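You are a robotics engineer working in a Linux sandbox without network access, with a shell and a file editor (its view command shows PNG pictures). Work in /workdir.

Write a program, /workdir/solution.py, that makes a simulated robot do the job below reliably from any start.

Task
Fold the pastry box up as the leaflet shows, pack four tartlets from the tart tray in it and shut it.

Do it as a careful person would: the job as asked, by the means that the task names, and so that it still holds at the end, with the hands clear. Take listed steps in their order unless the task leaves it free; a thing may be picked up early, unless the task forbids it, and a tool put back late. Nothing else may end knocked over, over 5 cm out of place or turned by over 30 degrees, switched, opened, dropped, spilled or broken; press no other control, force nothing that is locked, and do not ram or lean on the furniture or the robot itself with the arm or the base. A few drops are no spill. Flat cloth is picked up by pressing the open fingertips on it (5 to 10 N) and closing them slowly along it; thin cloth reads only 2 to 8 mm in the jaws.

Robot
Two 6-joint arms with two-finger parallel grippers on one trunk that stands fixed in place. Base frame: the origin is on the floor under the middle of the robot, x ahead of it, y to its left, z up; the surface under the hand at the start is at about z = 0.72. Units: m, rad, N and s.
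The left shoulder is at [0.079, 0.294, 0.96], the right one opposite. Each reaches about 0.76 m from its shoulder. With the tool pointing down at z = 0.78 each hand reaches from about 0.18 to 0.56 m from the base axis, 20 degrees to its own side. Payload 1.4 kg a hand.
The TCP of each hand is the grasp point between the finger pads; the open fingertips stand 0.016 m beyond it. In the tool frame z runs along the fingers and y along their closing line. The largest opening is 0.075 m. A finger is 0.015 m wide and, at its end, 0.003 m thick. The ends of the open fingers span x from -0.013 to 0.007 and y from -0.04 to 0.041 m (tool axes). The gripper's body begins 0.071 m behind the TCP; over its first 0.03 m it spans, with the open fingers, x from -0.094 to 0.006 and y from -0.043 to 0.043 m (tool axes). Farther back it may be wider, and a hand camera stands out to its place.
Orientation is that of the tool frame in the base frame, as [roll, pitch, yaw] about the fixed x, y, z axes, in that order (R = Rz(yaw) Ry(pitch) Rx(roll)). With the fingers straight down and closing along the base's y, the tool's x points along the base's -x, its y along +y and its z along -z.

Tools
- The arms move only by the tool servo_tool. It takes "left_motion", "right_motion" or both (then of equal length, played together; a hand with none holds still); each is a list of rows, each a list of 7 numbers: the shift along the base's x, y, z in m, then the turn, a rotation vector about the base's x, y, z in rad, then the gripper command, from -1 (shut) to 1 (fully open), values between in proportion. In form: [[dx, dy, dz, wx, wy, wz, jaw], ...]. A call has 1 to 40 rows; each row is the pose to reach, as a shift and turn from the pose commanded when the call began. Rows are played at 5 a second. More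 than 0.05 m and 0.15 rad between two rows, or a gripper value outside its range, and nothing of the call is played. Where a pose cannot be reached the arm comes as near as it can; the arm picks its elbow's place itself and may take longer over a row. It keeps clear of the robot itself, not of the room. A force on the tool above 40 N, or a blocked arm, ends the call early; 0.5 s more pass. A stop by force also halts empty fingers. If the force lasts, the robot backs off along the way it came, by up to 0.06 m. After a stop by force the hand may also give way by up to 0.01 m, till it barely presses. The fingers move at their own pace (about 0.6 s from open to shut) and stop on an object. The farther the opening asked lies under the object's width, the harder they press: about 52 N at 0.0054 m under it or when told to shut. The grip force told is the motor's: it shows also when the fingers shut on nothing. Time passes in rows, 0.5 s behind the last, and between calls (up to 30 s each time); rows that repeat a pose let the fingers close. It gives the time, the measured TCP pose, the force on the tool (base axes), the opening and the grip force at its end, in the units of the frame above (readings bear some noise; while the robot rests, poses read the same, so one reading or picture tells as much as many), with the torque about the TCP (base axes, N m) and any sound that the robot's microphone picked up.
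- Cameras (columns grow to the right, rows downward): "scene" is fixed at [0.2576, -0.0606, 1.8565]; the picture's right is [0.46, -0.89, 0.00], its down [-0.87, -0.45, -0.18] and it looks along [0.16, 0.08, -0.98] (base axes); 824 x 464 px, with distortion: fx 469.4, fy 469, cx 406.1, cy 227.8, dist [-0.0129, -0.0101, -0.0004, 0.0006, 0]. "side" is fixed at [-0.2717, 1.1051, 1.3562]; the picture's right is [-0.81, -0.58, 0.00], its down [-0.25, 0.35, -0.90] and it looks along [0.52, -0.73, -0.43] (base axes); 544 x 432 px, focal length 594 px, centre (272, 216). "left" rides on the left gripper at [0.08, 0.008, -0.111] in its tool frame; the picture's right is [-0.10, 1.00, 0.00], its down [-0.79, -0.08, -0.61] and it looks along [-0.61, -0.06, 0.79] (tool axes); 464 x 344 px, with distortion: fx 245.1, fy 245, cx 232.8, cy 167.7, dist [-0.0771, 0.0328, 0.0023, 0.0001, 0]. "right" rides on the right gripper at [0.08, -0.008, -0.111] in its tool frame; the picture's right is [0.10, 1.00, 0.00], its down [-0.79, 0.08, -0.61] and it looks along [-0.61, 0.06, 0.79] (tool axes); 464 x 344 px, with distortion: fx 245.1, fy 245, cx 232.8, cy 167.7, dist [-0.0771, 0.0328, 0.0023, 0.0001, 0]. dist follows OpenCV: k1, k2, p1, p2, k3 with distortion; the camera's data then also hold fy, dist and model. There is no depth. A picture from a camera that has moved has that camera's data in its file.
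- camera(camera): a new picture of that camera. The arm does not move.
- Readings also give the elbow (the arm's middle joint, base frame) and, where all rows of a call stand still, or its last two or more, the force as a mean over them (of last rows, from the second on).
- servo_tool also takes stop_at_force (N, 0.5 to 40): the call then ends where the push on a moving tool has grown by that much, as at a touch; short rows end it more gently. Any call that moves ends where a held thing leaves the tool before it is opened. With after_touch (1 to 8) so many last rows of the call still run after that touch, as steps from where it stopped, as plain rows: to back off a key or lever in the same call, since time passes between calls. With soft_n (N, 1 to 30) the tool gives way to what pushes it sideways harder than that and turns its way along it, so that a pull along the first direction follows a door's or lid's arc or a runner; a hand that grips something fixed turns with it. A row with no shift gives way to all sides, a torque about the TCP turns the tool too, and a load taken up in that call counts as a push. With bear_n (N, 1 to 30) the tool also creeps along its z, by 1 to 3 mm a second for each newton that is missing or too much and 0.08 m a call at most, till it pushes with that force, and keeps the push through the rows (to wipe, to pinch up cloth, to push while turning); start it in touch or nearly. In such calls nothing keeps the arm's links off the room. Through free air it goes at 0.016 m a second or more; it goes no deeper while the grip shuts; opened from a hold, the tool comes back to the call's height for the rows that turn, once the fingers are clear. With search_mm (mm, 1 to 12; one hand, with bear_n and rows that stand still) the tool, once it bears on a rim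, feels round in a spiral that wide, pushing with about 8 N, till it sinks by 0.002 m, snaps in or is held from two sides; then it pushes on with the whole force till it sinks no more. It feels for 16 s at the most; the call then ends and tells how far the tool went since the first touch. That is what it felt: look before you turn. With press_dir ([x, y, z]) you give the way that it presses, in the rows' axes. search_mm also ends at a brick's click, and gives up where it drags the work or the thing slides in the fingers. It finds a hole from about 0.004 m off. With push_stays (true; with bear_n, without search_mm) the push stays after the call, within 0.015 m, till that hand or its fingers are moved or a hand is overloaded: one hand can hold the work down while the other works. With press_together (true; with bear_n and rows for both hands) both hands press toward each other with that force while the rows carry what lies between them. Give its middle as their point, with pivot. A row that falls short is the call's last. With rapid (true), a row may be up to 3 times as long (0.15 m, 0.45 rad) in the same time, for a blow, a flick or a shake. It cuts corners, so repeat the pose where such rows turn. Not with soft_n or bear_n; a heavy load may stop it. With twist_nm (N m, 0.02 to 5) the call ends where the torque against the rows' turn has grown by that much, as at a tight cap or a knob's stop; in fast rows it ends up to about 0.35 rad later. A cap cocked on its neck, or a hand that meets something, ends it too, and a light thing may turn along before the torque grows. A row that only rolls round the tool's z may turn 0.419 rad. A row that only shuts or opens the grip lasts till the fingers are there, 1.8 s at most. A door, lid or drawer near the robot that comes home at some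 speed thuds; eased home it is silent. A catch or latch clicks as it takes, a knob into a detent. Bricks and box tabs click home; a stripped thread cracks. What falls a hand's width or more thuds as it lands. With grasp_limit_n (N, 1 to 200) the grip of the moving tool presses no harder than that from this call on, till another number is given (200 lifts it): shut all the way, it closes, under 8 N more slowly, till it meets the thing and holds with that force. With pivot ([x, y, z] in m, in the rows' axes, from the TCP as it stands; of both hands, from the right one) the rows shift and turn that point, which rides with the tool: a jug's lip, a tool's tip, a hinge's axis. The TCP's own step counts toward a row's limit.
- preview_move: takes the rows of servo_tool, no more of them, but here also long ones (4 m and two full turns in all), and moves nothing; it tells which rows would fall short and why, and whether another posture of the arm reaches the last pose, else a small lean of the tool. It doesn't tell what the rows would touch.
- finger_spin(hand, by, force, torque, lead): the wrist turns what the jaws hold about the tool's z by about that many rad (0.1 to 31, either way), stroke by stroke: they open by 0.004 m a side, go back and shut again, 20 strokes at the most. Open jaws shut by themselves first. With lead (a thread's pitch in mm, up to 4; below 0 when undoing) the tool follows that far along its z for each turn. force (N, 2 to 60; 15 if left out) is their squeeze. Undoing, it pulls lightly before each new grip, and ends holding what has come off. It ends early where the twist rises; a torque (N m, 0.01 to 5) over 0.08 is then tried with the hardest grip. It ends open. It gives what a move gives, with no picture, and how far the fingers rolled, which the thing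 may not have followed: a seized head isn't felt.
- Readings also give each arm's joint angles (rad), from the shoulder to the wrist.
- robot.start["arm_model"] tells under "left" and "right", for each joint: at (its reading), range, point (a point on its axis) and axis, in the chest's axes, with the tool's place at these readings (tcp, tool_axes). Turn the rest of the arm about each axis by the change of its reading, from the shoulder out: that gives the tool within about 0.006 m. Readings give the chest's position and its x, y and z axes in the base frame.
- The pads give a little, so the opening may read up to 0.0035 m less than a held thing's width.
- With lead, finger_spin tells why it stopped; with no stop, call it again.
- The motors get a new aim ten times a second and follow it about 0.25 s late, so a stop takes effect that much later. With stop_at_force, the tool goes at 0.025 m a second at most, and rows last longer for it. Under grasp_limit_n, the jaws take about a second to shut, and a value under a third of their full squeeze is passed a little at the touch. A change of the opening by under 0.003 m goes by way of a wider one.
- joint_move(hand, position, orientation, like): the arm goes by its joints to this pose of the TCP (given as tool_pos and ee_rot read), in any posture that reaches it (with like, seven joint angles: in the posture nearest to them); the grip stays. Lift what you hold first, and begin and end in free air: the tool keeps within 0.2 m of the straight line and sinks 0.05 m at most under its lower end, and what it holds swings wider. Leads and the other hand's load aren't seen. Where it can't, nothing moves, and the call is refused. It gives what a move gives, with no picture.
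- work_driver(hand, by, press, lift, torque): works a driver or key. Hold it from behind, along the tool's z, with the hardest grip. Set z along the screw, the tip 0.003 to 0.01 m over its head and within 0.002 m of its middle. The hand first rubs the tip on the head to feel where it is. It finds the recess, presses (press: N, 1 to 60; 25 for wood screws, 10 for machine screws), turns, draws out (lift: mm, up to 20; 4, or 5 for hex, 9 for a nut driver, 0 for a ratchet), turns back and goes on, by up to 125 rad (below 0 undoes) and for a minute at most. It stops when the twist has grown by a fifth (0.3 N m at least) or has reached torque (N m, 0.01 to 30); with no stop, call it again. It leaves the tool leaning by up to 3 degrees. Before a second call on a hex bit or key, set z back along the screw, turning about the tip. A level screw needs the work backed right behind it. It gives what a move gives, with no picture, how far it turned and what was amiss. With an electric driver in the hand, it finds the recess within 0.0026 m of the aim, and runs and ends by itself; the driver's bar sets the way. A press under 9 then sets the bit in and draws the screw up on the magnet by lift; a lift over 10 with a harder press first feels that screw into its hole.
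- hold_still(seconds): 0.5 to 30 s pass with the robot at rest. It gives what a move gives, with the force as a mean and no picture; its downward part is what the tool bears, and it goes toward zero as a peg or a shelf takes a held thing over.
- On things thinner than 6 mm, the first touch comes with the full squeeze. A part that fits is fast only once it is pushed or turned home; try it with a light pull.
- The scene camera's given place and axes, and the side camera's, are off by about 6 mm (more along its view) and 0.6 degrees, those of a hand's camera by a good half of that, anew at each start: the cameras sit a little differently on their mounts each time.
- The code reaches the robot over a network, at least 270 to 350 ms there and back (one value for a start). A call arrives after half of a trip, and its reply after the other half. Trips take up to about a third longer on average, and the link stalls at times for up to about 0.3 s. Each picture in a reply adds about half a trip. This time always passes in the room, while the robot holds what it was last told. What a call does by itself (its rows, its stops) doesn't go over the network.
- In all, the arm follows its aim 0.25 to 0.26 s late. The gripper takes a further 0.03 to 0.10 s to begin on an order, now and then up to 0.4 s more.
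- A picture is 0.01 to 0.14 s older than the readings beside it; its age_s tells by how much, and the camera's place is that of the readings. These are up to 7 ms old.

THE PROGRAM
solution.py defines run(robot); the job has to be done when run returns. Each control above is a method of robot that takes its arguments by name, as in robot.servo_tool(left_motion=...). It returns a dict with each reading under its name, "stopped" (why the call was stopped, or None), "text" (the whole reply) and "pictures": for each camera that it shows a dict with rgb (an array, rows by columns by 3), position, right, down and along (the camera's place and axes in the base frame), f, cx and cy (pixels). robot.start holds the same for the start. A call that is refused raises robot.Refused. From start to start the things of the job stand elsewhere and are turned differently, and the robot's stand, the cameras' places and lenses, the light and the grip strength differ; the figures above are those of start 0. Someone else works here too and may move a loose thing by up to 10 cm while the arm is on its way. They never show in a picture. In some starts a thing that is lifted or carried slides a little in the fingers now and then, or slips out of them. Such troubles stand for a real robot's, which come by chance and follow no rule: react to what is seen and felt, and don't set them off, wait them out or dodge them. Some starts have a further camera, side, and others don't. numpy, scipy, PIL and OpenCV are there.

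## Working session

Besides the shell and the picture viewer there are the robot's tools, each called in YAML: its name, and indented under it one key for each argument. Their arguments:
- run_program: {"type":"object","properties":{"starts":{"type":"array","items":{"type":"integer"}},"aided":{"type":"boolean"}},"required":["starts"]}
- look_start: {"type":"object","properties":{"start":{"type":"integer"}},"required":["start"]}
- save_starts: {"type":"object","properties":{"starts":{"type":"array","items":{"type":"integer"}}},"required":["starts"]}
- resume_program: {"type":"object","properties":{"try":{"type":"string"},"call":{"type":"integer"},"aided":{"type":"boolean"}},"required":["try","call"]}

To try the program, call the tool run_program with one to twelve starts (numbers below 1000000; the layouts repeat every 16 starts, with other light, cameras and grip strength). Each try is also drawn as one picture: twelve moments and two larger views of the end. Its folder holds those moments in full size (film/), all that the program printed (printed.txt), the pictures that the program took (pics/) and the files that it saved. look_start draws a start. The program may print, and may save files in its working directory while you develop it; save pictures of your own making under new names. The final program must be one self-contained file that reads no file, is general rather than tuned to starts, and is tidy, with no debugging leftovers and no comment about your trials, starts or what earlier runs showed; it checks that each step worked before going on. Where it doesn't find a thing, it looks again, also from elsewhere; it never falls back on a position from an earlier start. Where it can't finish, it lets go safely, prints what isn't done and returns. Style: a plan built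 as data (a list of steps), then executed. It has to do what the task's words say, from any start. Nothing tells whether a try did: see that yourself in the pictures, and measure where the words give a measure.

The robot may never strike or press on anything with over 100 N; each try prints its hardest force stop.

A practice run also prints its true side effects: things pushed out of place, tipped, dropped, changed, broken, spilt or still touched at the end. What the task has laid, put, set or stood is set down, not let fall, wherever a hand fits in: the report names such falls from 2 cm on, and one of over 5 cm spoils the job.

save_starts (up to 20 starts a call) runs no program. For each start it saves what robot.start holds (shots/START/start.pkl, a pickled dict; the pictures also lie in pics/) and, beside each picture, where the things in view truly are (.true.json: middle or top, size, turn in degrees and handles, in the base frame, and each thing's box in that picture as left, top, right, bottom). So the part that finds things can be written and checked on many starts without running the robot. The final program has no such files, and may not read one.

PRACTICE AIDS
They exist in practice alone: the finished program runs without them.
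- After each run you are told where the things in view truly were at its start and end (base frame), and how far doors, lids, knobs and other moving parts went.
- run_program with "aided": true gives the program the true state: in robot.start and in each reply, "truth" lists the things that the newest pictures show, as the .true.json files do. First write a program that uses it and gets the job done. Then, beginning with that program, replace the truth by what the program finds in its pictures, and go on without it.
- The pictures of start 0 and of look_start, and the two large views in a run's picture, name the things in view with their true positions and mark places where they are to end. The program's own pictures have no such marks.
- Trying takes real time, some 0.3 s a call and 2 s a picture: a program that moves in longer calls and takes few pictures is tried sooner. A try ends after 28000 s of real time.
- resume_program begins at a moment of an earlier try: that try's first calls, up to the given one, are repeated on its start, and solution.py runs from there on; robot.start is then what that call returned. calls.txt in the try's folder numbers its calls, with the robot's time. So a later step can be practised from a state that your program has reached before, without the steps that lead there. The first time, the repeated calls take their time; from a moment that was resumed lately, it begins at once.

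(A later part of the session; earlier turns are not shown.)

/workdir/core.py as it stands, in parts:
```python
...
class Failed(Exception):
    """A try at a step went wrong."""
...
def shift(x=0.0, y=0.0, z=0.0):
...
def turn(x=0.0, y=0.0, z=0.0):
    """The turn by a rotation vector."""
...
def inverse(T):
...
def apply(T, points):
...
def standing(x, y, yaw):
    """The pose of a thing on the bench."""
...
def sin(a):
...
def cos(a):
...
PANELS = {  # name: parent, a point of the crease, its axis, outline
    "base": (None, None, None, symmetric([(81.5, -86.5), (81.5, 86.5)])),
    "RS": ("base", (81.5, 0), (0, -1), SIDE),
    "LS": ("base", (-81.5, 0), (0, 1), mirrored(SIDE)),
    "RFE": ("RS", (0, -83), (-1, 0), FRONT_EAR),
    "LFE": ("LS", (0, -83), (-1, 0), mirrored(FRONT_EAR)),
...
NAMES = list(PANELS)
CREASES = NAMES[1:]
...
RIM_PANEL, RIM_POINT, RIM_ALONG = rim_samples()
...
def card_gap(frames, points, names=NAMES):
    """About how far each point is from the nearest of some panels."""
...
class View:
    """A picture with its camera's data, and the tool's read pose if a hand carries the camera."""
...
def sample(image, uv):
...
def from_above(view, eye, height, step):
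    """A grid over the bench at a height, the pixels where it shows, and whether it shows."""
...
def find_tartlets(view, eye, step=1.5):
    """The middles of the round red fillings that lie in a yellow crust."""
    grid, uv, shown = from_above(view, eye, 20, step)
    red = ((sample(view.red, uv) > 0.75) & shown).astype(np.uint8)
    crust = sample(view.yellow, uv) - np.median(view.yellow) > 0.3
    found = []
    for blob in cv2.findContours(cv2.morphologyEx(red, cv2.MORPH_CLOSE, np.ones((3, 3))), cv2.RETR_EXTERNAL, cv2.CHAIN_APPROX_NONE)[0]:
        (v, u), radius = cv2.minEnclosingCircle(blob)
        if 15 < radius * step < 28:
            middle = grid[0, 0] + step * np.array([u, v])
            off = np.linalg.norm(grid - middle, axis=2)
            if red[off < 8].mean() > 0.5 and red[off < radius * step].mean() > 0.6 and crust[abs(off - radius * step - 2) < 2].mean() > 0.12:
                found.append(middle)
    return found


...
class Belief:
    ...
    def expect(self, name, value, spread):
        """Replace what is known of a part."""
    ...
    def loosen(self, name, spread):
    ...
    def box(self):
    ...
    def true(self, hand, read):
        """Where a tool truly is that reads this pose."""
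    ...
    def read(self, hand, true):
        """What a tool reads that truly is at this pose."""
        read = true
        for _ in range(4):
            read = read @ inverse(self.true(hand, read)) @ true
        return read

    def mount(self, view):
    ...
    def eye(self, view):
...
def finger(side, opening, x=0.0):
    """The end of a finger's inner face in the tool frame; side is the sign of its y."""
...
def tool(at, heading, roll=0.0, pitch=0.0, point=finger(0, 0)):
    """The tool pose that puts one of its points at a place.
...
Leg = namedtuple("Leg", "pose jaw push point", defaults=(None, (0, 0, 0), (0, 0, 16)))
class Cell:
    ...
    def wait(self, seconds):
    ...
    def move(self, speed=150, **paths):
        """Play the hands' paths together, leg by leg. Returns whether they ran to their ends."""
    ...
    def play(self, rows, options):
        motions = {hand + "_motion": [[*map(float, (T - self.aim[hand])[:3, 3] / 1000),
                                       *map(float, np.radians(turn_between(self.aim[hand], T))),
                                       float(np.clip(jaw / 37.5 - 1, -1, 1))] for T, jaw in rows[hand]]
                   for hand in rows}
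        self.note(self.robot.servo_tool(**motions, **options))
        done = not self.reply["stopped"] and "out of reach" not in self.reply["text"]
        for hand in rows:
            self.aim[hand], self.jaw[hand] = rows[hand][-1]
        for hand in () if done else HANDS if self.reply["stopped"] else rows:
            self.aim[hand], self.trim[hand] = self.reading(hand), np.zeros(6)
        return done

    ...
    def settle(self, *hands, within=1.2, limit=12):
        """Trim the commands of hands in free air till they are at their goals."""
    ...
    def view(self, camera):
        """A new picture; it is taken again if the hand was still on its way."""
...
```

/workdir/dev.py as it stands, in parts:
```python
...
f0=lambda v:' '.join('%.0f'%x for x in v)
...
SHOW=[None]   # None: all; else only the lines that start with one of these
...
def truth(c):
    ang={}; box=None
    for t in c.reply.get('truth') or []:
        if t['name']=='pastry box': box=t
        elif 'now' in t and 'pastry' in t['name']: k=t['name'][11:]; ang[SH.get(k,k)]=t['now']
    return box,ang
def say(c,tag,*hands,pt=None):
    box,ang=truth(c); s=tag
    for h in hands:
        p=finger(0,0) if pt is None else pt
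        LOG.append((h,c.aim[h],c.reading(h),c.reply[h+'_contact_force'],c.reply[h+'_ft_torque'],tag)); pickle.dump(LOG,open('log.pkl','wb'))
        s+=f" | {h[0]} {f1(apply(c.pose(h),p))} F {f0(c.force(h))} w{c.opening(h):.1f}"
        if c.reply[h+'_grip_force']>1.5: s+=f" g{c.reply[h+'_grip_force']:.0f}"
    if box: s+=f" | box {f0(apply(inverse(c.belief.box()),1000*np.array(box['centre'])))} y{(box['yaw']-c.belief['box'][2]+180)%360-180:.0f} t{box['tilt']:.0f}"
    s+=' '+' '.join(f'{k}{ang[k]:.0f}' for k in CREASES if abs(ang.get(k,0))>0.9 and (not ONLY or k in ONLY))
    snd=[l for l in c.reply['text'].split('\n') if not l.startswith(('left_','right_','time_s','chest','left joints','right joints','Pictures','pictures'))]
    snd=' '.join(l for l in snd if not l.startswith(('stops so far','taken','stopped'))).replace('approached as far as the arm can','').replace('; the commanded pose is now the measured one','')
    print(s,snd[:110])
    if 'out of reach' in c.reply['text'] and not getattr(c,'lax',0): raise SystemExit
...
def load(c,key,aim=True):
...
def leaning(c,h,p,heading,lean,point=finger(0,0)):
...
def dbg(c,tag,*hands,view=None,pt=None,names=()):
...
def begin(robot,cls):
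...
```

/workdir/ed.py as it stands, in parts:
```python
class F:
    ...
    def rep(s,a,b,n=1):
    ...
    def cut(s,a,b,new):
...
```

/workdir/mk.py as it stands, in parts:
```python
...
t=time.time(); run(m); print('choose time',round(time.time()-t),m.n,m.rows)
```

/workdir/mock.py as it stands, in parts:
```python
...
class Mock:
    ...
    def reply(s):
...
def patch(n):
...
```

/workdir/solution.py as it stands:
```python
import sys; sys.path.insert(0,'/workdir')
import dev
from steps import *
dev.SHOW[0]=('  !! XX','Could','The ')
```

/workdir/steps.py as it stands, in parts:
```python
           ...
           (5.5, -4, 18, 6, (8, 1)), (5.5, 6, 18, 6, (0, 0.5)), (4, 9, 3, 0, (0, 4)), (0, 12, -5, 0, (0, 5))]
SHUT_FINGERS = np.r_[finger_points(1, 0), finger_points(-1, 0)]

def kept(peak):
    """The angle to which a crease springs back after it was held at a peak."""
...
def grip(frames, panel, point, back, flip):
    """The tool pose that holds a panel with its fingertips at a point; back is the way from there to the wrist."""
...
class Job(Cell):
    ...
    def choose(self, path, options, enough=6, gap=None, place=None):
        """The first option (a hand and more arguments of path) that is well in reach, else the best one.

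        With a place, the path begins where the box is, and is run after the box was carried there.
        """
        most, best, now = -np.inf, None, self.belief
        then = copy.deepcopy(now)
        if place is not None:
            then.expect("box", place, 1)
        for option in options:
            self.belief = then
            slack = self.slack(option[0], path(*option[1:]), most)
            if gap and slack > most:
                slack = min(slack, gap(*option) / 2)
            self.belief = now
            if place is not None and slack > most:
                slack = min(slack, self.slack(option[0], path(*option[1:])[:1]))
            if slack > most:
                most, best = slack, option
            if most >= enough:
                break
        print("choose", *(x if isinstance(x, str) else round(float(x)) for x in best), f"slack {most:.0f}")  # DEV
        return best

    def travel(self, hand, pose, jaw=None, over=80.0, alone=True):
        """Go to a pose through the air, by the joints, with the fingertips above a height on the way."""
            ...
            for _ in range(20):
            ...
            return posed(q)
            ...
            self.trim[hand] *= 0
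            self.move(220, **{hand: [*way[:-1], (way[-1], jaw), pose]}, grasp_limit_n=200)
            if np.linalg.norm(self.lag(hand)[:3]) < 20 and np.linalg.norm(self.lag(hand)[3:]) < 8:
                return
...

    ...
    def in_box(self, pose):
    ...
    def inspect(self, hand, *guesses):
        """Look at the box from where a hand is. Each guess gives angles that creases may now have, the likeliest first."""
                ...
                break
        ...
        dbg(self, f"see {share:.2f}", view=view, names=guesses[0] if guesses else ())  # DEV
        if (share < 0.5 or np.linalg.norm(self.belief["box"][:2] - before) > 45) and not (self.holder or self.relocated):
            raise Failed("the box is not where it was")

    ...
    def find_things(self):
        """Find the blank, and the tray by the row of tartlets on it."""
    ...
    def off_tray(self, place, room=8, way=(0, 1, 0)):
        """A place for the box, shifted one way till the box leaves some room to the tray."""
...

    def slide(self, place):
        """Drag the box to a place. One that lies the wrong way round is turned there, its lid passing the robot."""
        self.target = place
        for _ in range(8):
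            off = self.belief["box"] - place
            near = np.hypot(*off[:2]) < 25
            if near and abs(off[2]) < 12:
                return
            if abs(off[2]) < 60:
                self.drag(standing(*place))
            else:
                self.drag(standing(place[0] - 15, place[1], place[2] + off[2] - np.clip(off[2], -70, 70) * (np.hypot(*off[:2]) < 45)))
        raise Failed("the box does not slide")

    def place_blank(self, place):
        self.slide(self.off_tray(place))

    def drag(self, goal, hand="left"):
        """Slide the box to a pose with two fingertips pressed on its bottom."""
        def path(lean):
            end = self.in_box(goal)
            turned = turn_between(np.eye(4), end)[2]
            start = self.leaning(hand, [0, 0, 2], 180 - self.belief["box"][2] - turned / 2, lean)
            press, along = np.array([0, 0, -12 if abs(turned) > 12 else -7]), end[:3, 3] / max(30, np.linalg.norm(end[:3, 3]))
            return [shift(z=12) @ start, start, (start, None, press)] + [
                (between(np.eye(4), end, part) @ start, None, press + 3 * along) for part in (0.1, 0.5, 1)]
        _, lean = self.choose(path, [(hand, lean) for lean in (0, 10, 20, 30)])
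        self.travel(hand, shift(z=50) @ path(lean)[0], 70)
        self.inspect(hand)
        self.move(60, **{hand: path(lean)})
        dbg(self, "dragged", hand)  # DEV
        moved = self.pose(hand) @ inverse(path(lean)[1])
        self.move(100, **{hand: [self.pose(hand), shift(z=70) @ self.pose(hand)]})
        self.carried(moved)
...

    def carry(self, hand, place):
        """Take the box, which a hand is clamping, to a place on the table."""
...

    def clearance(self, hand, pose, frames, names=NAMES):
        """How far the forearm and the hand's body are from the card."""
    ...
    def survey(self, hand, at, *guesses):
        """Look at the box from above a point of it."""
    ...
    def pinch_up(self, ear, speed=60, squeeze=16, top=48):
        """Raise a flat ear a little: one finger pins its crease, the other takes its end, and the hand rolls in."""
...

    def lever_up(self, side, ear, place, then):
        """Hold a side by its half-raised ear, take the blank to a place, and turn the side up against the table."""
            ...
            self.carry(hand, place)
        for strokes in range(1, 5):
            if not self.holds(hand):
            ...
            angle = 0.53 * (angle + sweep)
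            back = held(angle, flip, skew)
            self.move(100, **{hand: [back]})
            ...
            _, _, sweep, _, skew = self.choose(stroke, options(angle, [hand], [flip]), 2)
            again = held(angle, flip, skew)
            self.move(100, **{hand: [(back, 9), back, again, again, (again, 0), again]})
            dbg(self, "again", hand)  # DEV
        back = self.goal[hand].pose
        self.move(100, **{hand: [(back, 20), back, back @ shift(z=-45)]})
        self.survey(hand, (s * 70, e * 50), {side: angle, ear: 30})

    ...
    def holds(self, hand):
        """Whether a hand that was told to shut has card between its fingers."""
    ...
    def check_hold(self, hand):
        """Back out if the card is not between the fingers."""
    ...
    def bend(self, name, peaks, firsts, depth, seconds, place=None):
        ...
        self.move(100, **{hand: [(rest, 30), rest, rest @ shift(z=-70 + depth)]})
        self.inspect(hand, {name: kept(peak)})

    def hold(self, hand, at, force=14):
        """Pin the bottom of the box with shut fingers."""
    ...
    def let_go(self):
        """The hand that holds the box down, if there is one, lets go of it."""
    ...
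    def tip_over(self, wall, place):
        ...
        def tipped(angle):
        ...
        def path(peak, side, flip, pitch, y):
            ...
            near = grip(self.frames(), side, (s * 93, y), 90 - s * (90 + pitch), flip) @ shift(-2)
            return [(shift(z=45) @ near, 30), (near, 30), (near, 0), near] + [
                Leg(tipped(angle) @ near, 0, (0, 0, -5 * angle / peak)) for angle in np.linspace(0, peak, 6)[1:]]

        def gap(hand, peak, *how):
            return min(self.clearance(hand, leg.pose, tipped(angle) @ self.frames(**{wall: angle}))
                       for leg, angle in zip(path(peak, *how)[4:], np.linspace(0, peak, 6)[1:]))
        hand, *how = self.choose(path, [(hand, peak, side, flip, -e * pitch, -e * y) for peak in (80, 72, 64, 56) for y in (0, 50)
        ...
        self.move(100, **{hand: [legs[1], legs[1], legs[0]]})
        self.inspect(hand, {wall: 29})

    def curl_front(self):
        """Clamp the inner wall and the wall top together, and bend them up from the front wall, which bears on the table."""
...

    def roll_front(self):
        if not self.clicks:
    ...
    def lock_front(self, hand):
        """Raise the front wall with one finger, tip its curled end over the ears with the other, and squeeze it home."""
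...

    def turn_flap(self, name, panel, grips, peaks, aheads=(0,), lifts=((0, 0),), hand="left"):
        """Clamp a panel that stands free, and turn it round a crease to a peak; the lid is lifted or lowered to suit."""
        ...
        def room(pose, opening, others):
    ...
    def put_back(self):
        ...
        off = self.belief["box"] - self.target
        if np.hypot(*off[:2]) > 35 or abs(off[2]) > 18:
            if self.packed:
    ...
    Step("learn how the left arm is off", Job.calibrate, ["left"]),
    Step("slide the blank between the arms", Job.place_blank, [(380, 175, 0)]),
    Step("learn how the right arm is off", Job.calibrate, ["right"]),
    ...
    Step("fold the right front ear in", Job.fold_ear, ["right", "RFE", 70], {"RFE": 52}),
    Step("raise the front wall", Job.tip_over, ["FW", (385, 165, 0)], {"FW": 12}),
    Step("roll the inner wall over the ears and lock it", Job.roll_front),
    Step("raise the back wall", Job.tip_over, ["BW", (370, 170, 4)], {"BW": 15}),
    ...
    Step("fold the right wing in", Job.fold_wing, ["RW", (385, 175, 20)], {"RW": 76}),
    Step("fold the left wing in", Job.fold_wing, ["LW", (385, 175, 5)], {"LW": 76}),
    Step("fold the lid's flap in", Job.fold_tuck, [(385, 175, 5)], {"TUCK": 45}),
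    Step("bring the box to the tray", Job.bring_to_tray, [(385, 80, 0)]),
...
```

```bash
cd /workdir && cat mock.py mk.py; cat ed.py
```

```text
# dry run of solution.py on a kinematic stand-in: python3 mock.py START
import sys,pickle,importlib,os,tempfile
sys.path.insert(0,'/workdir')
import dev
from core import *
import core
class Mock:
    class Refused(Exception): pass
    def __init__(s,n):
        s.start=pickle.load(open(f'/workdir/shots/{n}/start.pkl','rb'))
        import json,glob
        s.start['truth']=json.load(open(glob.glob(f'/workdir/shots/{n}/pics/*scene*.true.json')[0]))['things']
        s.scene=s.start['pictures']['scene']['rgb']; s.tarts=[1000*np.array(t['centre'][:2]) for t in s.start['truth'] if t['name']=='tartlet']
        c=Cell(s); s.T=dict(c.aim); s.m=c.mounts; s.j={h:75 for h in HANDS}; s.n=0; s.rows=0
    def reply(s):
        r=dict(s.start,stopped=None,text='')
        for h in HANDS:
            r[h+'_tool_pos']=s.T[h][:3,3]/1000; r[h+'_ee_rot']=Rotation.from_matrix(s.T[h][:3,:3]).as_euler('xyz'); r[h+'_gripper_width']=max(1.7,s.j[h])/1000
        return r
    def servo_tool(s,**kw):
        s.n+=1; A=dict(s.T); worst={}
        n=max(len(kw.get(h+'_motion',[])) for h in HANDS); s.rows+=n
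        for i in range(n):
            for h in HANDS:
                if h+'_motion' in kw:
                    r=kw[h+'_motion'][i]; T=turn(*np.degrees(r[3:6]))@A[h]; T[:3,3]=A[h][:3,3]+1000*np.array(r[:3]); s.T[h]=T; s.j[h]=(r[6]+1)*37.5
                    worst['reach '+h]=min(worst.get('reach '+h,99),margin(h,T))
                    worst['body '+h]=min(worst.get('body '+h,99),dev.body_gap(h,T,s.j[h]))
            worst['arms']=min(worst.get('arms',99),dev.arm_gap2(s.T['left'],s.T['right'],s.j['left'],s.j['right'])-8)
        bad={k:round(v) for k,v in worst.items() if v<0}
        if bad:
            import traceback
            ln=[f.lineno for f in traceback.extract_stack() if f.filename.endswith(('solution.py','steps.py'))]
            print('!! line',ln,bad,{h:joints(h,s.T[h])[0].round() for h in HANDS if 'reach '+h in bad},file=sys.stderr)
        return s.reply()
    def hold_still(s,**k): return s.reply()
    def preview_move(s,**k): return dict(text='')
    def camera(s,camera):
        p=dict(s.start['pictures'].get(camera,s.start['pictures']['scene']))
        if camera=='scene': p['rgb']=s.scene
        if camera in HANDS:
            T=s.T[camera]@s.m[camera]; p.update(position=T[:3,3]/1000,right=T[:3,0],down=T[:3,1],along=T[:3,2],rgb=p['rgb']*0+1)
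        return dict(pictures={camera:p},stopped=None,text='')
def patch(n):
    import steps
    LAY={0:(358,-16,554,-133),1:(326,-127,542,-51),2:(342,-47,564,-100),3:(451,-241,658,-338),4:(346,-205,570,-160),5:(315,-308,476,-146),6:(422,-109,649,-132),7:(299,-287,521,-337),8:(406,-102,632,-132),9:(468,-257,689,-198),10:(454,-104,607,-273),11:(310,-375,473,-216),12:(394,-118,622,-139),13:(490,-259,717,-235),14:(450,-59,657,-154),15:(387,-247,613,-278)}
    steps.Job.tartlets=lambda c,cam:[c.in_box(standing(*p,0))[:2,3] for p in np.linspace(LAY[int(n)][:2],LAY[int(n)][2:],4)]
    core.Belief.see_box=lambda *a,**k:0.0
    core.Belief.find_box=lambda s,v:(0,s)
    core.Belief.see_fingers=lambda *a:True
if __name__=='__main__':
    import solution,io,contextlib; dev.SHOW[0]=None
    for n in sys.argv[1:]:
        patch(n)
        os.chdir(tempfile.mkdtemp()); m=Mock(int(n))
        buf=io.StringIO()
        with contextlib.redirect_stdout(buf): solution.run(m)
        print('\n'.join(l.split(' | ')[0] for l in buf.getvalue().split('\n') if 'choose' in l or '==' in l or '!!' in l or 'Could' in l))
        print('start',n,'calls',m.n,'rows',m.rows)
# dry run of some steps: L=layout python3 mk.py FIRST LAST [angles like BW=50, box=(x,y,yaw)]
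import sys,mock,dev,os,tempfile,time
from steps import *
os.chdir(tempfile.mkdtemp()); dev.SHOW[0]=('choose','  !!','Could')
n=int(os.environ.get("L",7)); mock.patch(n); m=mock.Mock(n)
def prep(j):
    j.find_things()
    for k,v in dict(RS=88,LS=88,RFE=90,LFE=90,RBE=82,LBE=82,FW=90,WT=81,IW=98).items(): j.belief.expect(k,v,1)
    j.belief.expect('box',(385,165,0),1)
    for a in sys.argv[3:]: k,v=a.split('='); j.belief.expect(k,eval(v),1)
    j.target=j.belief['box']; dev.FIRST[0]=0
dev.FIRST[0],dev.LAST[0]=map(int,sys.argv[1:3]); dev.PREP[0]=prep
t=time.time(); run(m); print('choose time',round(time.time()-t),m.n,m.rows)
class F:
    def __init__(s,p): s.p=p; s.s=open(p).read()
    def rep(s,a,b,n=1):
        assert s.s.count(a)>=1,a
        assert n==0 or s.s.count(a)==n,(a,s.s.count(a))
        s.s=s.s.replace(a,b)
    def cut(s,a,b,new):
        assert s.s.count(a)==1,(a,s.s.count(a))
        i=s.s.index(a); j=s.s.index(b,i) if b else len(s.s); s.s=s.s[:i]+new+s.s[j:]
    def __enter__(s): return s
    def __exit__(s,t,*a):
        if t is None: open(s.p,'w').write(s.s)
```

```bash
cd /workdir && cat > scan.py <<'E'
# scan(action, angles, places): the option that `choose` picks at each place
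import sys,mock,dev,os,tempfile,time,copy
from steps import *
import steps
os.chdir(tempfile.mkdtemp()); dev.SHOW[0]=('zz',)
class Stop(Exception): pass
def job(n=7):
    mock.patch(n); m=mock.Mock(n); j=dev.begin(m,Job); j.find_things(); return j
def scan(j,f,angles,places,which=0,tray=False):
    P=print=dev._print
    if not tray: j.tray=standing(900,-900,0)
    for place in places:
        k=copy.copy(j); k.belief=copy.deepcopy(j.belief); k.aim=dict(j.aim); k.goal=dict(j.goal); k.jaw=dict(j.jaw); k.trim=copy.deepcopy(j.trim)
        for n,v in angles.items(): k.belief.expect(n,v,1)
        k.belief.expect('box',place,1); k.target=place; seen=[]
        def pr(*a,**kw):
            if a and a[0]=='choose':
                seen.append(' '.join(map(str,a[1:])))
                if len(seen)>which: raise Stop
        steps.print=pr
        try: f(k,place)
        except (Stop,Failed): pass
        P(place,' ; '.join(seen),flush=True)
E
cat > t19.py <<'E'
from scan import *
j=job()
A=dict(RS=80,LS=80,RFE=72,LFE=72,RBE=80,LBE=80,FW=29)
if sys.argv[1]=='curl': scan(j,lambda k,p:k.curl_front(),A,[(x,y,a) for x,y in((385,165),(385,235),(420,165),(360,200)) for a in (15,0,-15,-30)])
else:
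    A.update(FW=18,WT=62)
    def f(k,p): k.hold('left',(0,35),26); k.lock_front('right')
    scan(j,f,A,[(x,y,a) for x,y in((385,120),(385,165),(385,200),(385,235),(360,200)) for a in (20,10,0,-15)],1)
E
(time python3 t19.py curl > m0.txt 2>m0.err &  python3 t19.py lock > m13.txt 2>m13.err; wait); cat m0.txt m13.txt; tail -3 m0.err
```

```text
(385, 165, 15) right 125 10 20 -40 1 slack 5
(385, 165, 0) left 125 10 20 -40 1 slack 3
(385, 165, -15) left 125 20 0 -15 1 slack 6
(385, 165, -30) left 118 20 -10 0 1 slack 5
(385, 235, 15) left 125 20 12 -30 1 slack 5
(385, 235, 0) left 125 10 12 -30 1 slack 6
(385, 235, -15) left 125 10 0 -15 1 slack 5
(385, 235, -30) left 118 20 -10 0 1 slack 5
(420, 165, 15) right 125 10 20 -40 1 slack 5
(420, 165, 0) left 125 20 20 -40 1 slack 5
(420, 165, -15) left 125 10 12 -30 1 slack 6
(420, 165, -30) left 125 20 0 -15 1 slack 4
(360, 200, 15) right 125 10 20 -40 1 slack 4
(360, 200, 0) left 125 10 20 -40 1 slack 4
(360, 200, -15) left 125 20 -10 0 1 slack -0
(360, 200, -30) left 125 20 10 0 1 slack -1
(385, 120, 20) left 160 30 -65 slack 20 ; right 180 10 slack 15
(385, 120, 10) left 170 30 -65 slack 20 ; right 180 10 slack 22
(385, 120, 0) left 180 30 -66 slack 20 ; right 180 0 slack 12
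(385, 120, -15) left 195 30 -66 slack 20 ; right 180 0 slack 20
(385, 165, 20) left 160 30 -72 slack 20 ; right 180 20 slack 19
(385, 165, 10) left 170 30 -73 slack 20 ; right 180 10 slack 6
(385, 165, 0) left 180 30 -73 slack 20 ; right 180 10 slack 12
(385, 165, -15) left 195 30 -73 slack 20 ; right 180 0 slack 9
(385, 200, 20) left 160 30 -78 slack 20 ; right 180 20 slack 6
(385, 200, 10) left 170 30 -78 slack 20 ; right 180 20 slack 10
(385, 200, 0) left 180 30 -79 slack 20 ; right 180 20 slack 13
(385, 200, -15) left 195 30 -79 slack 20 ; right 0 0 slack 6
(385, 235, 20) left 160 30 -84 slack 20 ; right 180 30 slack 10
(385, 235, 10) left 170 30 -85 slack 20 ; right 180 30 slack 12
(385, 235, 0) left 180 30 -85 slack 20 ; right 180 30 slack 10
(385, 235, -15) left 195 30 -85 slack 20 ; right 180 30 slack 3
(360, 200, 20) left 160 30 -77 slack 20 ; right 180 20 slack 13
(360, 200, 10) left 170 30 -77 slack 20 ; right 180 20 slack 17
(360, 200, 0) left 180 30 -78 slack 20 ; right 180 10 slack 7
(360, 200, -15) left 195 30 -78 slack 20 ; right 180 0 slack 4
real	0m30.105s
user	0m29.827s
sys	0m0.060s
```

```bash
cd /workdir && python3 - <<'E'
import json,glob
for n in range(16):
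    T=json.load(open(glob.glob(f'shots/{n}/pics/*scene*.true.json')[0]))['things']
    print(n,[(t['name'][:12],[round(1000*x) for x in t.get('centre',t.get('top'))],[round(1000*x) for x in t['size']],t.get('yaw')) for t in T if 'pastry' not in t['name'] and t['name'] not in('tartlet',) and 'size' in t])
E
```

```text
0 [('pump valve', [320, -407, 730], [23, 23, 20], -90.0)]
1 [('tart tray', [434, -89, 724], [100, 320, 9], -73.0), ('hopper lid', [310, -357, 736], [96, 96, 32], -90.0)]
2 [('pump valve', [320, -457, 730], [23, 23, 20], -90.0), ('seal ring', [395, -532, 724], [46, 46, 8], -90.0), ('seal ring', [395, -457, 724], [46, 46, 8], -90.0), ('pump barrel', [480, -457, 755], [47, 47, 70], -90.0), ('push bar', [302, -700, 732], [150, 22, 24], -90.0), ('hopper lid', [410, -357, 736], [96, 96, 32], -90.0), ('piston', [555, -532, 769], [33, 33, 98], -90.0), ('jam filler b', [459, -700, 753], [200, 233, 67], -90.0)]
3 [('tart tray', [555, -290, 724], [100, 320, 9], -117.0), ('hopper lid', [460, -507, 736], [96, 96, 32], -90.0)]
4 []
5 []
6 [('tart tray', [536, -120, 724], [100, 320, 9], -98.0), ('hopper lid', [460, -407, 736], [96, 96, 32], -90.0)]
7 [('tart tray', [410, -312, 724], [100, 320, 9], 75.0), ('hopper lid', [360, -507, 736], [96, 96, 32], -90.0)]
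8 [('tart tray', [519, -117, 724], [100, 320, 9], -100.0), ('hopper lid', [460, -407, 736], [96, 96, 32], -90.0)]
9 [('tart tray', [579, -227, 724], [100, 320, 9], 103.0)]
10 [('pump valve', [370, -507, 730], [23, 23, 20], -90.0)]
11 [('tart tray', [392, -296, 724], [100, 320, 9], 132.0), ('hopper lid', [360, -507, 736], [96, 96, 32], -90.0)]
12 [('tart tray', [508, -129, 724], [100, 320, 9], -97.0), ('hopper lid', [410, -407, 736], [96, 96, 32], -90.0)]
13 []
14 [('pump valve', [370, -457, 730], [23, 23, 20], -90.0), ('seal ring', [445, -457, 724], [46, 46, 8], -90.0), ('seal ring', [445, -532, 724], [46, 46, 8], -90.0), ('pump barrel', [530, -457, 755], [47, 47, 70], -90.0), ('hopper lid', [460, -357, 736], [96, 96, 32], -90.0)]
15 [('tart tray', [500, -262, 724], [100, 320, 9], -100.0), ('hopper lid', [460, -507, 736], [96, 96, 32], -90.0)]
```

```bash
cd /workdir && python3 - <<'E'
import json,glob,pickle,cv2
from core import *
ims=[]
for n in (0,2,3,5,8,10,13,14):
    s=pickle.load(open(f'shots/{n}/start.pkl','rb')); v=View('scene',s['pictures']['scene'])
    grid,uv,shown=from_above(v,v.pose,0,3.0)
    im=sample(v.rgb,uv)*shown[...,None]; im=(255*np.clip(im/np.percentile(im,99),0,1)**.8).astype(np.uint8)
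    F=standing(390,165,-15)
    for p in apply(F,RIM_POINT): 
        r,c=int((p[0]-100)/3),int((p[1]+650)/3); im[r,c]=(0,0,255)
    ims.append(im[::-1,::-1,::-1])
cv2.imwrite('v/a.png',np.vstack([np.hstack(ims[i:i+2]) for i in range(0,8,2)]))
E
```

```text
(no output)
```

View /workdir/v/a.png

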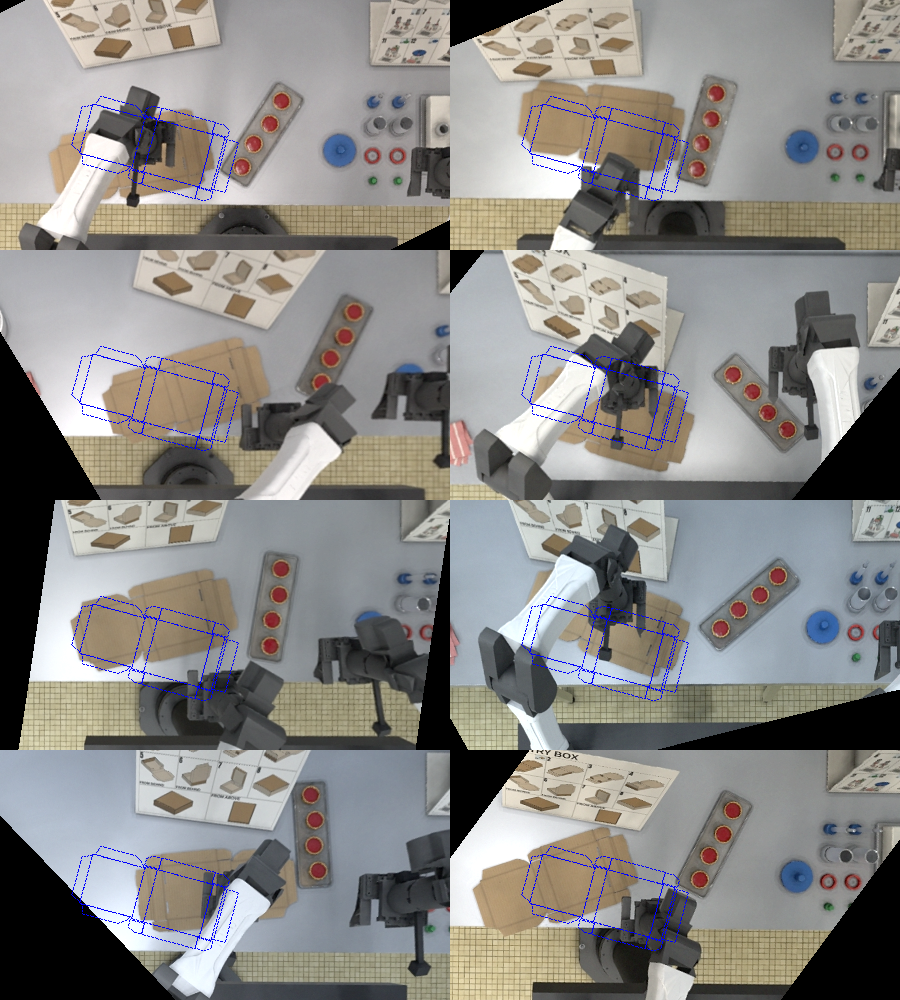

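```bash
cd /workdir && cat > p1.py <<'E'
from ed import F
with F('core.py') as f:
    f.rep('(sample(view.red, uv) > 0.75)','(sample(view.red, uv) > 0.62)')
    f.rep('red[off < radius * step].mean() > 0.6','red[off < radius * step].mean() > 0.5')
    f.rep('''        done = not self.reply["stopped"] and "out of reach" not in self.reply["text"]
''','''        done = not self.reply["stopped"] and "out of reach" not in self.reply["text"]
        if "out of reach" in self.reply["text"]: print("  !! reach", [l for l in self.reply["text"].split("\\n") if "out of reach" in l][0][:260])  # DEV
''')
with F('steps.py') as f:
    f.rep('''        print("choose", *(x if isinstance(x, str) else round(float(x)) for x in best), f"slack {most:.0f}")  # DEV
''','''        print("choose", *(x if isinstance(x, str) else round(float(x)) for x in best), f"slack {most:.0f}")  # DEV
        if most < -15:
            raise Failed("the box is out of reach")
''')
    f.rep('''            self.move(220, **{hand: [*way[:-1], (way[-1], jaw), pose]}, grasp_limit_n=200)
''','''            done = self.move(220, **{hand: [*way[:-1], (way[-1], jaw), pose]}, grasp_limit_n=200)
            if not done and np.linalg.norm((self.pose(hand) - pose)[:2, 3]) < 30:
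                self.move(**{hand: [(pose, jaw), pose]})
''')
    f.rep('''        if (share < 0.5 or np.linalg.norm(self.belief["box"][:2] - before) > 45) and not (self.holder or self.relocated):
''','''        doubtful = share < 0.5 or np.linalg.norm(self.belief["box"][:2] - before) > 45
        if not self.holder and (share < 0.25 or doubtful and not self.relocated):
''')
    f.cut('    def slide(self, place):','    def carry(self, hand, place):','''    def slide(self, place):
        """Drag the box to a place; it keeps its turn."""
        self.target = place
        for _ in range(5):
            if np.hypot(*(self.belief["box"] - place)[:2]) < 25:
                return
            self.drag(place)
        raise Failed("the box does not slide")

    def place_blank(self, place):
        self.slide(self.off_tray((*place, self.belief["box"][2])))

    def drag(self, place):
        """Slide the box toward a place with two fingertips pressed on its bottom."""
        def way():
            return self.in_box(standing(*place))[:3, 3]

        def path(hand, lean):
            start = self.leaning(hand, [0, 15, 2], 180 - self.belief["box"][2], lean)
            press, along = np.array([0, 0, -7]), way() / max(30, np.linalg.norm(way()))
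            return [shift(z=12) @ start, start, (start, None, press)] + [
                (shift(*part * way()) @ start, None, press + 3 * along) for part in (0.1, 0.5, 1)]
        hand, *how = self.choose(path, [(hand, hand, lean) for hand in HANDS for lean in (0, 10, 20, 30)])
        self.travel(hand, shift(z=50) @ path(*how)[0], 70)
        self.inspect(hand)
        self.move(60, **{hand: path(*how)})
        dbg(self, "dragged", hand)  # DEV
        moved = self.belief.box()[:2, :2] @ (self.pose(hand) - path(*how)[1])[:2, 3]
        self.move(100, **{hand: [self.pose(hand), shift(z=70) @ self.pose(hand)]})
        self.belief.expect("box", self.belief["box"] + [*0.9 * moved, 0], [15, 15, 8])
        self.inspect(hand)

''')
    f.cut('    def lever_up(self, side, ear, place, then):','        for strokes in range(1, 5):','''    def by_ear(self, ear, angle, flip, skew):
        """The tool pose that holds a half-raised ear whose side stands at an angle."""
        s, e = np.sign(PANELS[ear][3][1])
        frames = self.frames(**{ear: 58, PANELS[ear][0]: angle})
        return grip(frames, ear, (s * 100, e * 106), e * (90 - s * skew), flip) @ shift(-3, 0, 4)

    def clamp_ear(self, hand, ear, pose):
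        e = np.sign(PANELS[ear][1][1])
        self.travel(hand, shift(0, e * 20, 35) @ pose, 40, over=45)
        self.inspect(hand)
        self.settle(hand)
        self.move(60, **{hand: [shift(0, e * 20, -3) @ pose, (shift(0, e * 6, -3) @ pose, 14), (pose, 0), pose]})
        dbg(self, "clamped", hand)  # DEV

    def release(self, hand):
        pose = self.goal[hand].pose
        self.move(100, **{hand: [(pose, 20), pose, pose @ shift(z=-45)]})

    def turn_round(self, ear, place):
        """Turn a blank that lies the wrong way round by up to a quarter turn, its lid passing on the robot's side."""
        yaw = self.belief["box"][2]
        yaw -= np.clip(yaw - place[2], -92, 92)

        def places(x, y):
            return np.linspace(self.belief["box"], (x, y, yaw), 5)

        def path(x, y, *how):
            return [self.in_box(standing(*at)) @ self.by_ear(ear, self.belief[PANELS[ear][0]], *how) for at in places(x, y)]
        hand, x, y, *how = self.choose(path, [
            (hand, place[0] + 10, place[1] + aside, flip, skew) for aside in (0, -40, 40) for skew in (0, 15, -15, 30)
            for hand in HANDS for flip in (1, -1)], 3)
        self.clamp_ear(hand, ear, self.by_ear(ear, self.belief[PANELS[ear][0]], *how))
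        for at in places(x, y)[1:]:
            if self.holds(hand):
                self.carry(hand, at)
        self.release(hand)
        self.survey(hand, (0, 0), {ear: 30})

    def lever_up(self, side, ear, place, then):
        """Hold a side by its half-raised ear, take the blank to a place, and turn the side up against the table."""
        s, e = np.sign(PANELS[ear][3][1])

        def stroke(start, sweep, *how):
            return [self.by_ear(ear, angle, *how) for angle in np.linspace(start, start + sweep, 6)]

        def options(start, hands, flips):
            return [(hand, start, sweep, flip, start + skew) for sweep in (74, 66, 58, 50, 42, 34) if start + sweep < 108
                    for skew in (15, 5, 25, 10, 20, 0, -10, -20) for hand in hands for flip in flips]
        hand, angle, sweep, flip, skew = self.choose(stroke, options(self.belief[side], HANDS, (1, -1)), 2, place=place)
        self.clamp_ear(hand, ear, self.by_ear(ear, angle, flip, skew))
        if self.holds(hand):
            self.carry(hand, place)
''')
    f.rep('back = held(angle, flip, skew)','back = self.by_ear(ear, angle, flip, skew)')
    f.rep('again = held(angle, flip, skew)','again = self.by_ear(ear, angle, flip, skew)')
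    f.rep('''        back = self.goal[hand].pose
        self.move(100, **{hand: [(back, 20), back, back @ shift(z=-45)]})
        self.survey(hand, (s * 70''','''        self.release(hand)
        self.survey(hand, (s * 70''')
    f.rep('''        for _ in range(4):
            if self.belief[ear] < 10:
                self.pinch_up(ear)
''','''        for _ in range(6):
            if self.belief[ear] < 10:
                self.pinch_up(ear)
            elif abs(self.belief["box"][2] - place[2]) > 50:
                self.turn_round(ear, place)
''')
    f.rep('''        self.inspect(hand, {name: kept(peak)})

    def hold(''','''        for ear in (ear for ear in CREASES if PANELS[ear][0] == name):
            self.belief.expect(ear, 0, 6)
        self.inspect(hand, {name: kept(peak)})

    def hold(''')
    # tip_over
    f.rep('''            return [(shift(z=45) @ near, 30), (near, 30), (near, 0), near] + [
                Leg(tipped(angle) @ near, 0, (0, 0, -5 * angle / peak)) for angle in np.linspace(0, peak, 6)[1:]]
''','''            crease = apply(inverse(near), (s * 60, e * 86.5, 0))
            return [(shift(z=45) @ near, 30), (near, 30), (near, 0), near] + [
                Leg(shift(y=-e * min(angle, 32) / 4) @ tipped(angle) @ near, 0, (0, 0, -4), crease) for angle in np.linspace(0, peak, 6)]
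''')
    f.rep('zip(path(peak, *how)[4:], np.linspace(0, peak, 6)[1:]))','zip(path(peak, *how)[5:], np.linspace(0, peak, 6)[1:]))')
    f.rep('''        self.inspect(hand, {wall: 29})
''','''        self.inspect(hand, {wall: 29}, {wall: 0, "WT" if wall == "FW" else "LID": 20})
''')
    # curl
    f.cut('    def curl_front(self):','    def roll_front(self):','''    def curl_front(self, place):
        """Clamp the inner wall and the wall top together, and bend them up from the front wall, which bears on the table."""
        self.let_go()
        shy = 2.5

        def at(x, pitch):
            return x, PANELS["WT"][1][1] - shy - 3 * abs(sin(pitch))

        def held(angle, wall, x, pitch, flip):
            return grip(self.frames(FW=wall, WT=angle - wall - 2, IW=2), "IW", at(x, pitch), pitch - 90, flip) @ shift(-2)

        def turning(peak, ahead):
            wall = self.belief["FW"]
            first = wall + self.belief["WT"] + ahead
            return [(angle, np.interp(angle, [wall + 15, max(75, first + 30)], [wall, 0])) for angle in np.linspace(first, peak, 7)]

        def path(peak, ahead, *how):
            near = held(*turning(peak, ahead)[0], *how)
            flap = grip(self.frames(), "IW", at(*how[:2]), -90, 1)
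            wide = shift(*apply(flap, finger(0, 0)) - apply(near, finger(0, 0))) @ near
            return [(wide @ shift(z=-60), 30), (wide, 30), (wide, 0), near] + [
                Leg(held(angle, wall, *how), 0, (0, 0, -np.interp(angle, [45, 90], [0, 7]))) for angle, wall in turning(peak, ahead)[1:]]

        def gap(hand, peak, ahead, *how):
            pose, walls = held(peak, 0, *how), ["RS", "LS", "RFE", "LFE"]
            return min(card_gap(self.frames(), apply(pose, SHUT_FINGERS), walls).min(), self.clearance(hand, pose, self.frames(), walls))
        hand, peak, ahead, *how = self.choose(path, [
            (hand, peak, ahead, x, pitch, flip) for peak in (125, 118, 110) for ahead in (0, 10, 20)
            for pitch, x in ((0, -10), (0, 10), (-15, 0), (15, 0), (-30, 12), (30, -12), (-40, 20), (40, -20))
            for hand in HANDS for flip in (1, -1)], 2, gap)
        self.travel(hand, path(peak, ahead, *how)[0][0], 30, over=70)
        for _ in range(3):
            self.inspect(hand)
            legs = path(peak, ahead, *how)
            self.move(60, **{hand: legs[:2]})
            self.settle(hand, within=0.8)
            dbg(self, "around", hand)  # DEV
            self.move(60, **{hand: legs[2:4]})
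            dbg(self, "clamped", hand)  # DEV
            self.check_hold(hand)
            self.move(80, **{hand: legs[4:7]})
            dbg(self, "half", hand)  # DEV
            if apply(self.pose(hand), finger(0, 0))[2] < 22 or self.mock:
                break
            self.move(80, **{hand: [*legs[5:2:-1], legs[1], legs[1], legs[0]]})
            self.belief.loosen("FW", 8)
            shy += 2.5
        else:
            raise Failed("the wall top does not bend")
        self.move(80, **{hand: legs[7:]})
        dbg(self, "turned", hand)  # DEV
        self.wait(6)
        dbg(self, "held", hand)  # DEV
        self.check_hold(hand)
        rest = held(kept(peak) + 25, 25, *how)
        self.move(80, **{hand: [held(peak - 15, 5, *how), rest]})
        dbg(self, "back", hand)  # DEV
        curled = {"FW": 18, "WT": kept(peak) - 6, "IW": 5}
        for name, angle in curled.items():
            self.belief.expect(name, angle, 10)
        place = self.off_tray(place)
        if np.hypot(*(self.belief["box"] - place)[:2]) > 20:
            self.carry(hand, place)
        self.move(100, **{hand: [(rest, 24), rest, rest @ shift(z=-60)]})
        self.inspect(hand, curled)

''')
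    f.rep(' < 22 or self.mock:\n',' < 22:\n                break\n            if self.mock:  # DEV\n')
    f.rep('''            if self.mock:  # DEV
                break
''','''            if self.mock: break  # DEV
''')
    f.cut('    def roll_front(self):','    def turn_flap(','''    def roll_front(self, place):
        if self.relocated and not self.clicks:
            self.survey("right", (0, -90), *UNLOCKED)
        if not self.clicks:
            if self.belief["WT"] < 45 and self.angle("FW+WT+IW") < 100:
                self.curl_front(place)
            self.hold("left", (0, 35), 26)
            self.lock_front("right")
        if not self.clicks:
            raise Failed("the tabs did not click")
        for name, angle in LOCKED.items():
            self.belief.expect(name, angle, 1.5)

    def lock_front(self, hand):
        """Raise the front wall with one finger, tip its curled end over the ears with the other, and squeeze it home."""
        def leg(y, z, lean, jaw, push, heading, pitch):
            tip = finger(-1 if heading == 180 else 1, jaw, -1.5)
            return Leg(shift(0, y, z) @ turn(x=lean) @ tool([0, 0, 0], heading, 0, pitch, tip), jaw, (0, *push), tip)

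        def behind(angle):
            wall = self.frames(FW=angle)[NAMES.index("FW")]
            at = apply(wall, (0, -124.5, 0)) + (0, 5.4, -5.9) if angle < 48 else apply(wall, (0, -116.5, 0))
            return at[1], max(4, at[2])

        def paths(*how):
            start = self.belief["FW"]
            y, z = behind(start)
            rising = [(*behind(a), 42, 62, (a - start) / 22 * np.array([sin(a), cos(a)])) for a in np.linspace(start, 84, 8)]
            return [[leg(*row, *how) for row in rows] for rows in [
                [(y - 62, z + 60, 42, 62, (0, 0))], [(y - 9, z, 42, 62, (0, 0))], rising[:4], rising[4:],
                [(-91, 31, 56, 62, (3, 0)), (-91, 31, 56, 46, (3, 0)), (-91, 31, 40, 42, (1, -3))], [(-91, 31, 22, 38, (-1.5, -6))],
                [(-91, 30, 5, 36, (-2, -7))]]]

        def height():
            return apply(self.pose(hand), step.point)[2]
        _, *how = self.choose(lambda *how: sum(paths(*how), []), [
            (hand, heading, pitch) for pitch in (0, 10, -10, 20, -20, 30, -30) for heading in (180, 0)], 4)
        self.travel(hand, paths(*how)[0][0].pose, 62, over=75)
        self.inspect(hand)
        self.clicks += self.mock  # DEV
        for k, (*legs, step) in enumerate(paths(*how)[1:]):
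            self.move(50, **{hand: [*legs, step]})
            if k == 2:
                self.wait(8)
            if k < 4 or height() > 27:
                self.settle(hand, within=2, limit=20 if k < 4 else 8)
            dbg(self, f"aim {f0(apply(step.pose, step.point)[1:])} has {f0(apply(self.pose(hand), step.point))}", hand)  # DEV
        for press in (7, 9, 11, 13, 16, 19, 22):
            low = height() < 25
            self.trim[hand] *= not low
            step = leg(-90, 12, 0, 29, (0, -3), *how) if low else leg(-90, 26, 0, 34, (-1 - press / 8, -press), *how)
            self.move(50, **{hand: [step, step]})
            dbg(self, f"press {press} has {f0(apply(self.pose(hand), step.point))}", hand)  # DEV
            if height() < 14:
                self.squeeze_home(hand, lambda z, push: leg(-88.5, z, 0, 10, push, *how))
                break
        self.move(80, **{hand: [leg(-94, 20, 0, 45, (0, 0), *how), leg(-100, 80, 0, 45, (0, 0), *how)]})
        self.inspect(hand, *[LOCKED] if self.clicks else UNLOCKED)

    def squeeze_home(self, hand, leg):
        """Squeeze the doubled wall, and slide down it with eased fingers, till its tabs click into the bottom."""
        self.trim[hand] *= 0
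        for _ in range(8):
            self.move(40, **{hand: [leg(12, (0, 0))._replace(jaw=0)] * 5})
            dbg(self, "squeezed", hand)  # DEV
            if not self.clicks:
                self.move(40, **{hand: [leg(12, (0, 0))._replace(jaw=10.5)] * 3 + [leg(5, (-1, -2))._replace(jaw=10.5)] * 8})
                dbg(self, "eased", hand)  # DEV
            if not self.clicks:
                self.move(40, **{hand: [leg(5, (-1, -2))._replace(jaw=14)] * 12})
                dbg(self, "opened", hand)  # DEV
            if self.clicks:
                break

''')
    f.rep('''SHUT_FINGERS =''','''LOCKED = {"RS": 88, "LS": 88, "RFE": 89, "LFE": 89, "FW": 89, "WT": 82, "IW": 97}
UNLOCKED = [dict(zip(("FW", "WT", "IW"), angles)) for angles in [(52, 58, 55), (55, 55, 20), (50, 25, 65), (20, 55, 10), (89, 70, 108)]]
SHUT_FINGERS =''')
    f.rep('if np.hypot(*off[:2]) > 35 or abs(off[2]) > 18:','if np.hypot(*off[:2]) > 35:')
    f.rep('[(380, 175, 0)]','[(380, 175)]')
    f.rep('["FW", (385, 165, 0)], {"FW": 12}','["FW", (385, 165, -14)], {"FW": 12}')
    f.rep('Job.roll_front)','Job.roll_front, [(385, 165, -14)])')
    f.rep('["LW", (385, 175, 5)]','["LW", (395, 175, 5)]')
    f.rep('Job.fold_tuck, [(385, 175, 5)]','Job.fold_tuck, [(395, 175, 5)]')
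with F('dev.py') as f:
    f.rep('''    snd=[l for l in''','''    for t in c.reply.get('truth') or []:
        if t['name']=='tart tray':
            p=1000*np.array(t['centre'][:2])
            if TRAY0 and np.linalg.norm(p-TRAY0[0])>2: print('  !! tray moved',f0(p-TRAY0[0]))
            if not TRAY0 or np.linalg.norm(p-TRAY0[0])>2: TRAY0[:]=[p]
    snd=[l for l in''')
    f.rep('LOG=[]','LOG=[]; TRAY0=[]')
E
python3 p1.py && cat > t20.py <<'E'
import pickle,glob
from core import *
miss=tot=extra=0; E=[]
for f in sorted(glob.glob('runs/09[3-6]*/tview*.pkl'))[::2]:
    d=pickle.load(open(f,'rb')); v=View(d['camera'],d['pic'],d['tool']); b=d['belief']
    T=[1000*np.array(t['centre'][:2]) for t in d['truth'] if t['name']=='tartlet']
    got=find_tartlets(v,b.eye(v))
    e=[min(np.linalg.norm(g-t) for t in T) if T else 99 for g in got]
    print(f[5:],d['camera'],len(T),np.round(e))
E
python3 t20.py | awk '{k=$1; sub(/\/.*/,"",k); c[k $2]++; if(c[k $2]<=4) print}'; (L=13 python3 mk.py 2 5 RS=0 LS=0 RFE=0 LFE=0 RBE=0 LBE=0 FW=0 WT=0 IW=0 'box=(431,116,186)' 2>&1 | tail -30)
```

```text
096_start16/tview004.pkl scene 4 [ 9.  9. 10.  9.]
096_start18/tview004.pkl scene 4 [4. 6. 6. 6.]
096_start20/tview004.pkl scene 4 [7. 7. 7. 7.]
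096_start25/tview004.pkl scene 4 [7. 6. 4. 3.]
096_start25/tview436.pkl right 4 [6.]
096_start25/tview442.pkl right 4 [1.]
096_start25/tview448.pkl right 4 [1.]
096_start25/tview454.pkl right 4 [1.]
096_start27/tview004.pkl scene 4 [3. 4. 5. 5.]
096_start30/tview004.pkl scene 4 [11. 10. 10. 10.]
!! line [1106, 1052, 417, 370, 347, 144, 64] {'reach left': -7} {'left': array([-42.,  69.,  50.,  93.,  99., -55.])}
!! line [1106, 1052, 417, 370, 350, 64] {'reach left': -6} {'left': array([-40.,  69.,  59.,  84., 100., -53.])}
!! line [1106, 1052, 417, 370, 350, 64] {'reach left': -1} {'left': array([  3.,  20., 170., -43.,  91., -91.])}
choose left left 0 slack 26
choose right 30 40 slack 13
choose right 20 0 slack 11
choose right 30 40 slack 12
choose right 30 0 slack 27
choose left 270 0 slack 7
choose left 425 175 1 -15 slack 2
choose left 0 slack 32
choose left 425 175 -1 0 slack 3
choose left 0 slack 32
choose left 0 58 -1 5 slack 4
choose left 31 58 -1 36 slack 7
choose left 0 slack 12
choose left 90 0 slack 12
choose left 0 58 -1 25 slack 6
choose left 31 66 -1 56 slack 2
choose left 0 slack 43
choose time 6 64 522
```

```bash
cd /workdir && cat > p2.py <<'E'
from ed import F
with F('steps.py') as f:
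    f.rep('''        self.slide(self.off_tray((*place, self.belief["box"][2])))
''','''        """Slide the blank to a place; one whose lid points the wrong way needs more room."""
        yaw = self.belief["box"][2]
        self.slide(self.off_tray((place[0], place[1] + 60 * (cos(yaw) < 0), yaw)))
''')
    f.rep('''            return [self.in_box(standing(*at)) @ self.by_ear(ear, self.belief[PANELS[ear][0]], *how) for at in places(x, y)]
''','''            near = self.by_ear(ear, self.belief[PANELS[ear][0]], *how)
            return [shift(0, 20, 35) @ near, *(self.in_box(standing(*at)) @ near for at in places(x, y))]
''')
    f.rep('''(hand, place[0] + 10, place[1] + aside, flip, skew) for aside in (0, -40, 40) for skew''','''(hand, place[0] + 10, place[1] + aside, flip, skew) for aside in (0, -40, 40, -80) for skew''')
E
python3 p2.py; (L=13 python3 mk.py 2 4 RS=0 LS=0 RFE=0 LFE=0 RBE=0 LBE=0 FW=0 WT=0 IW=0 'box=(431,116,186)' 2>&1 | tail -30) & python3 mock.py 0 > m0.txt 2>&1; wait; grep -E '!!|Could|Error|calls|line' m0.txt
```

```text
choose left left 0 slack 26
choose right 30 80 slack 11
choose right 30 0 slack 12
choose right 30 80 slack 9
choose right 30 40 slack 25
choose left 270 0 slack 12
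choose left 425 175 1 -15 slack 2
choose left 0 slack 32
choose left 425 175 -1 -15 slack 4
choose left 0 slack 32
choose left 0 58 -1 5 slack 4
choose left 31 58 -1 36 slack 7
choose left 0 slack 12
choose time 4 46 408
!! line [1109, 1055, 684, 733, 64] {'reach right': -1} {'right': array([52., 62., 43., 68., 81., 66.])}
!! line [1109, 1055, 593, 123, 155, 144, 64] {'reach right': -1} {'right': array([-46.,  13.,  94.,  72.,  90., -21.])}
!! line [1109, 1055, 805, 788, 64] {'reach left': -3} {'left': array([  -4.,   27.,   76.,   87.,  112., -119.])}
!! line [1109, 1055, 805, 779, 64] {'arms': -1} {}
!! line [1109, 1055, 1013, 930, 144, 64] {'reach right': -7} {'right': array([ 39.,  34., 115.,  -7., 110.,  41.])}
!! line [1109, 1055, 1017, 1001, 64] {'arms': -16} {}
!! line [1109, 1055, 1017, 1001, 64] {'arms': -10} {}
!! line [1109, 1055, 1017, 1004, 64] {'arms': -18} {}
!! line [1109, 1055, 1017, 1004, 64] {'arms': -18} {}
!! line [1109, 1055, 1017, 1004, 64] {'arms': -18} {}
!! line [1109, 1055, 1017, 1001, 64] {'arms': -10} {}
start 0 calls 242 rows 1982
```

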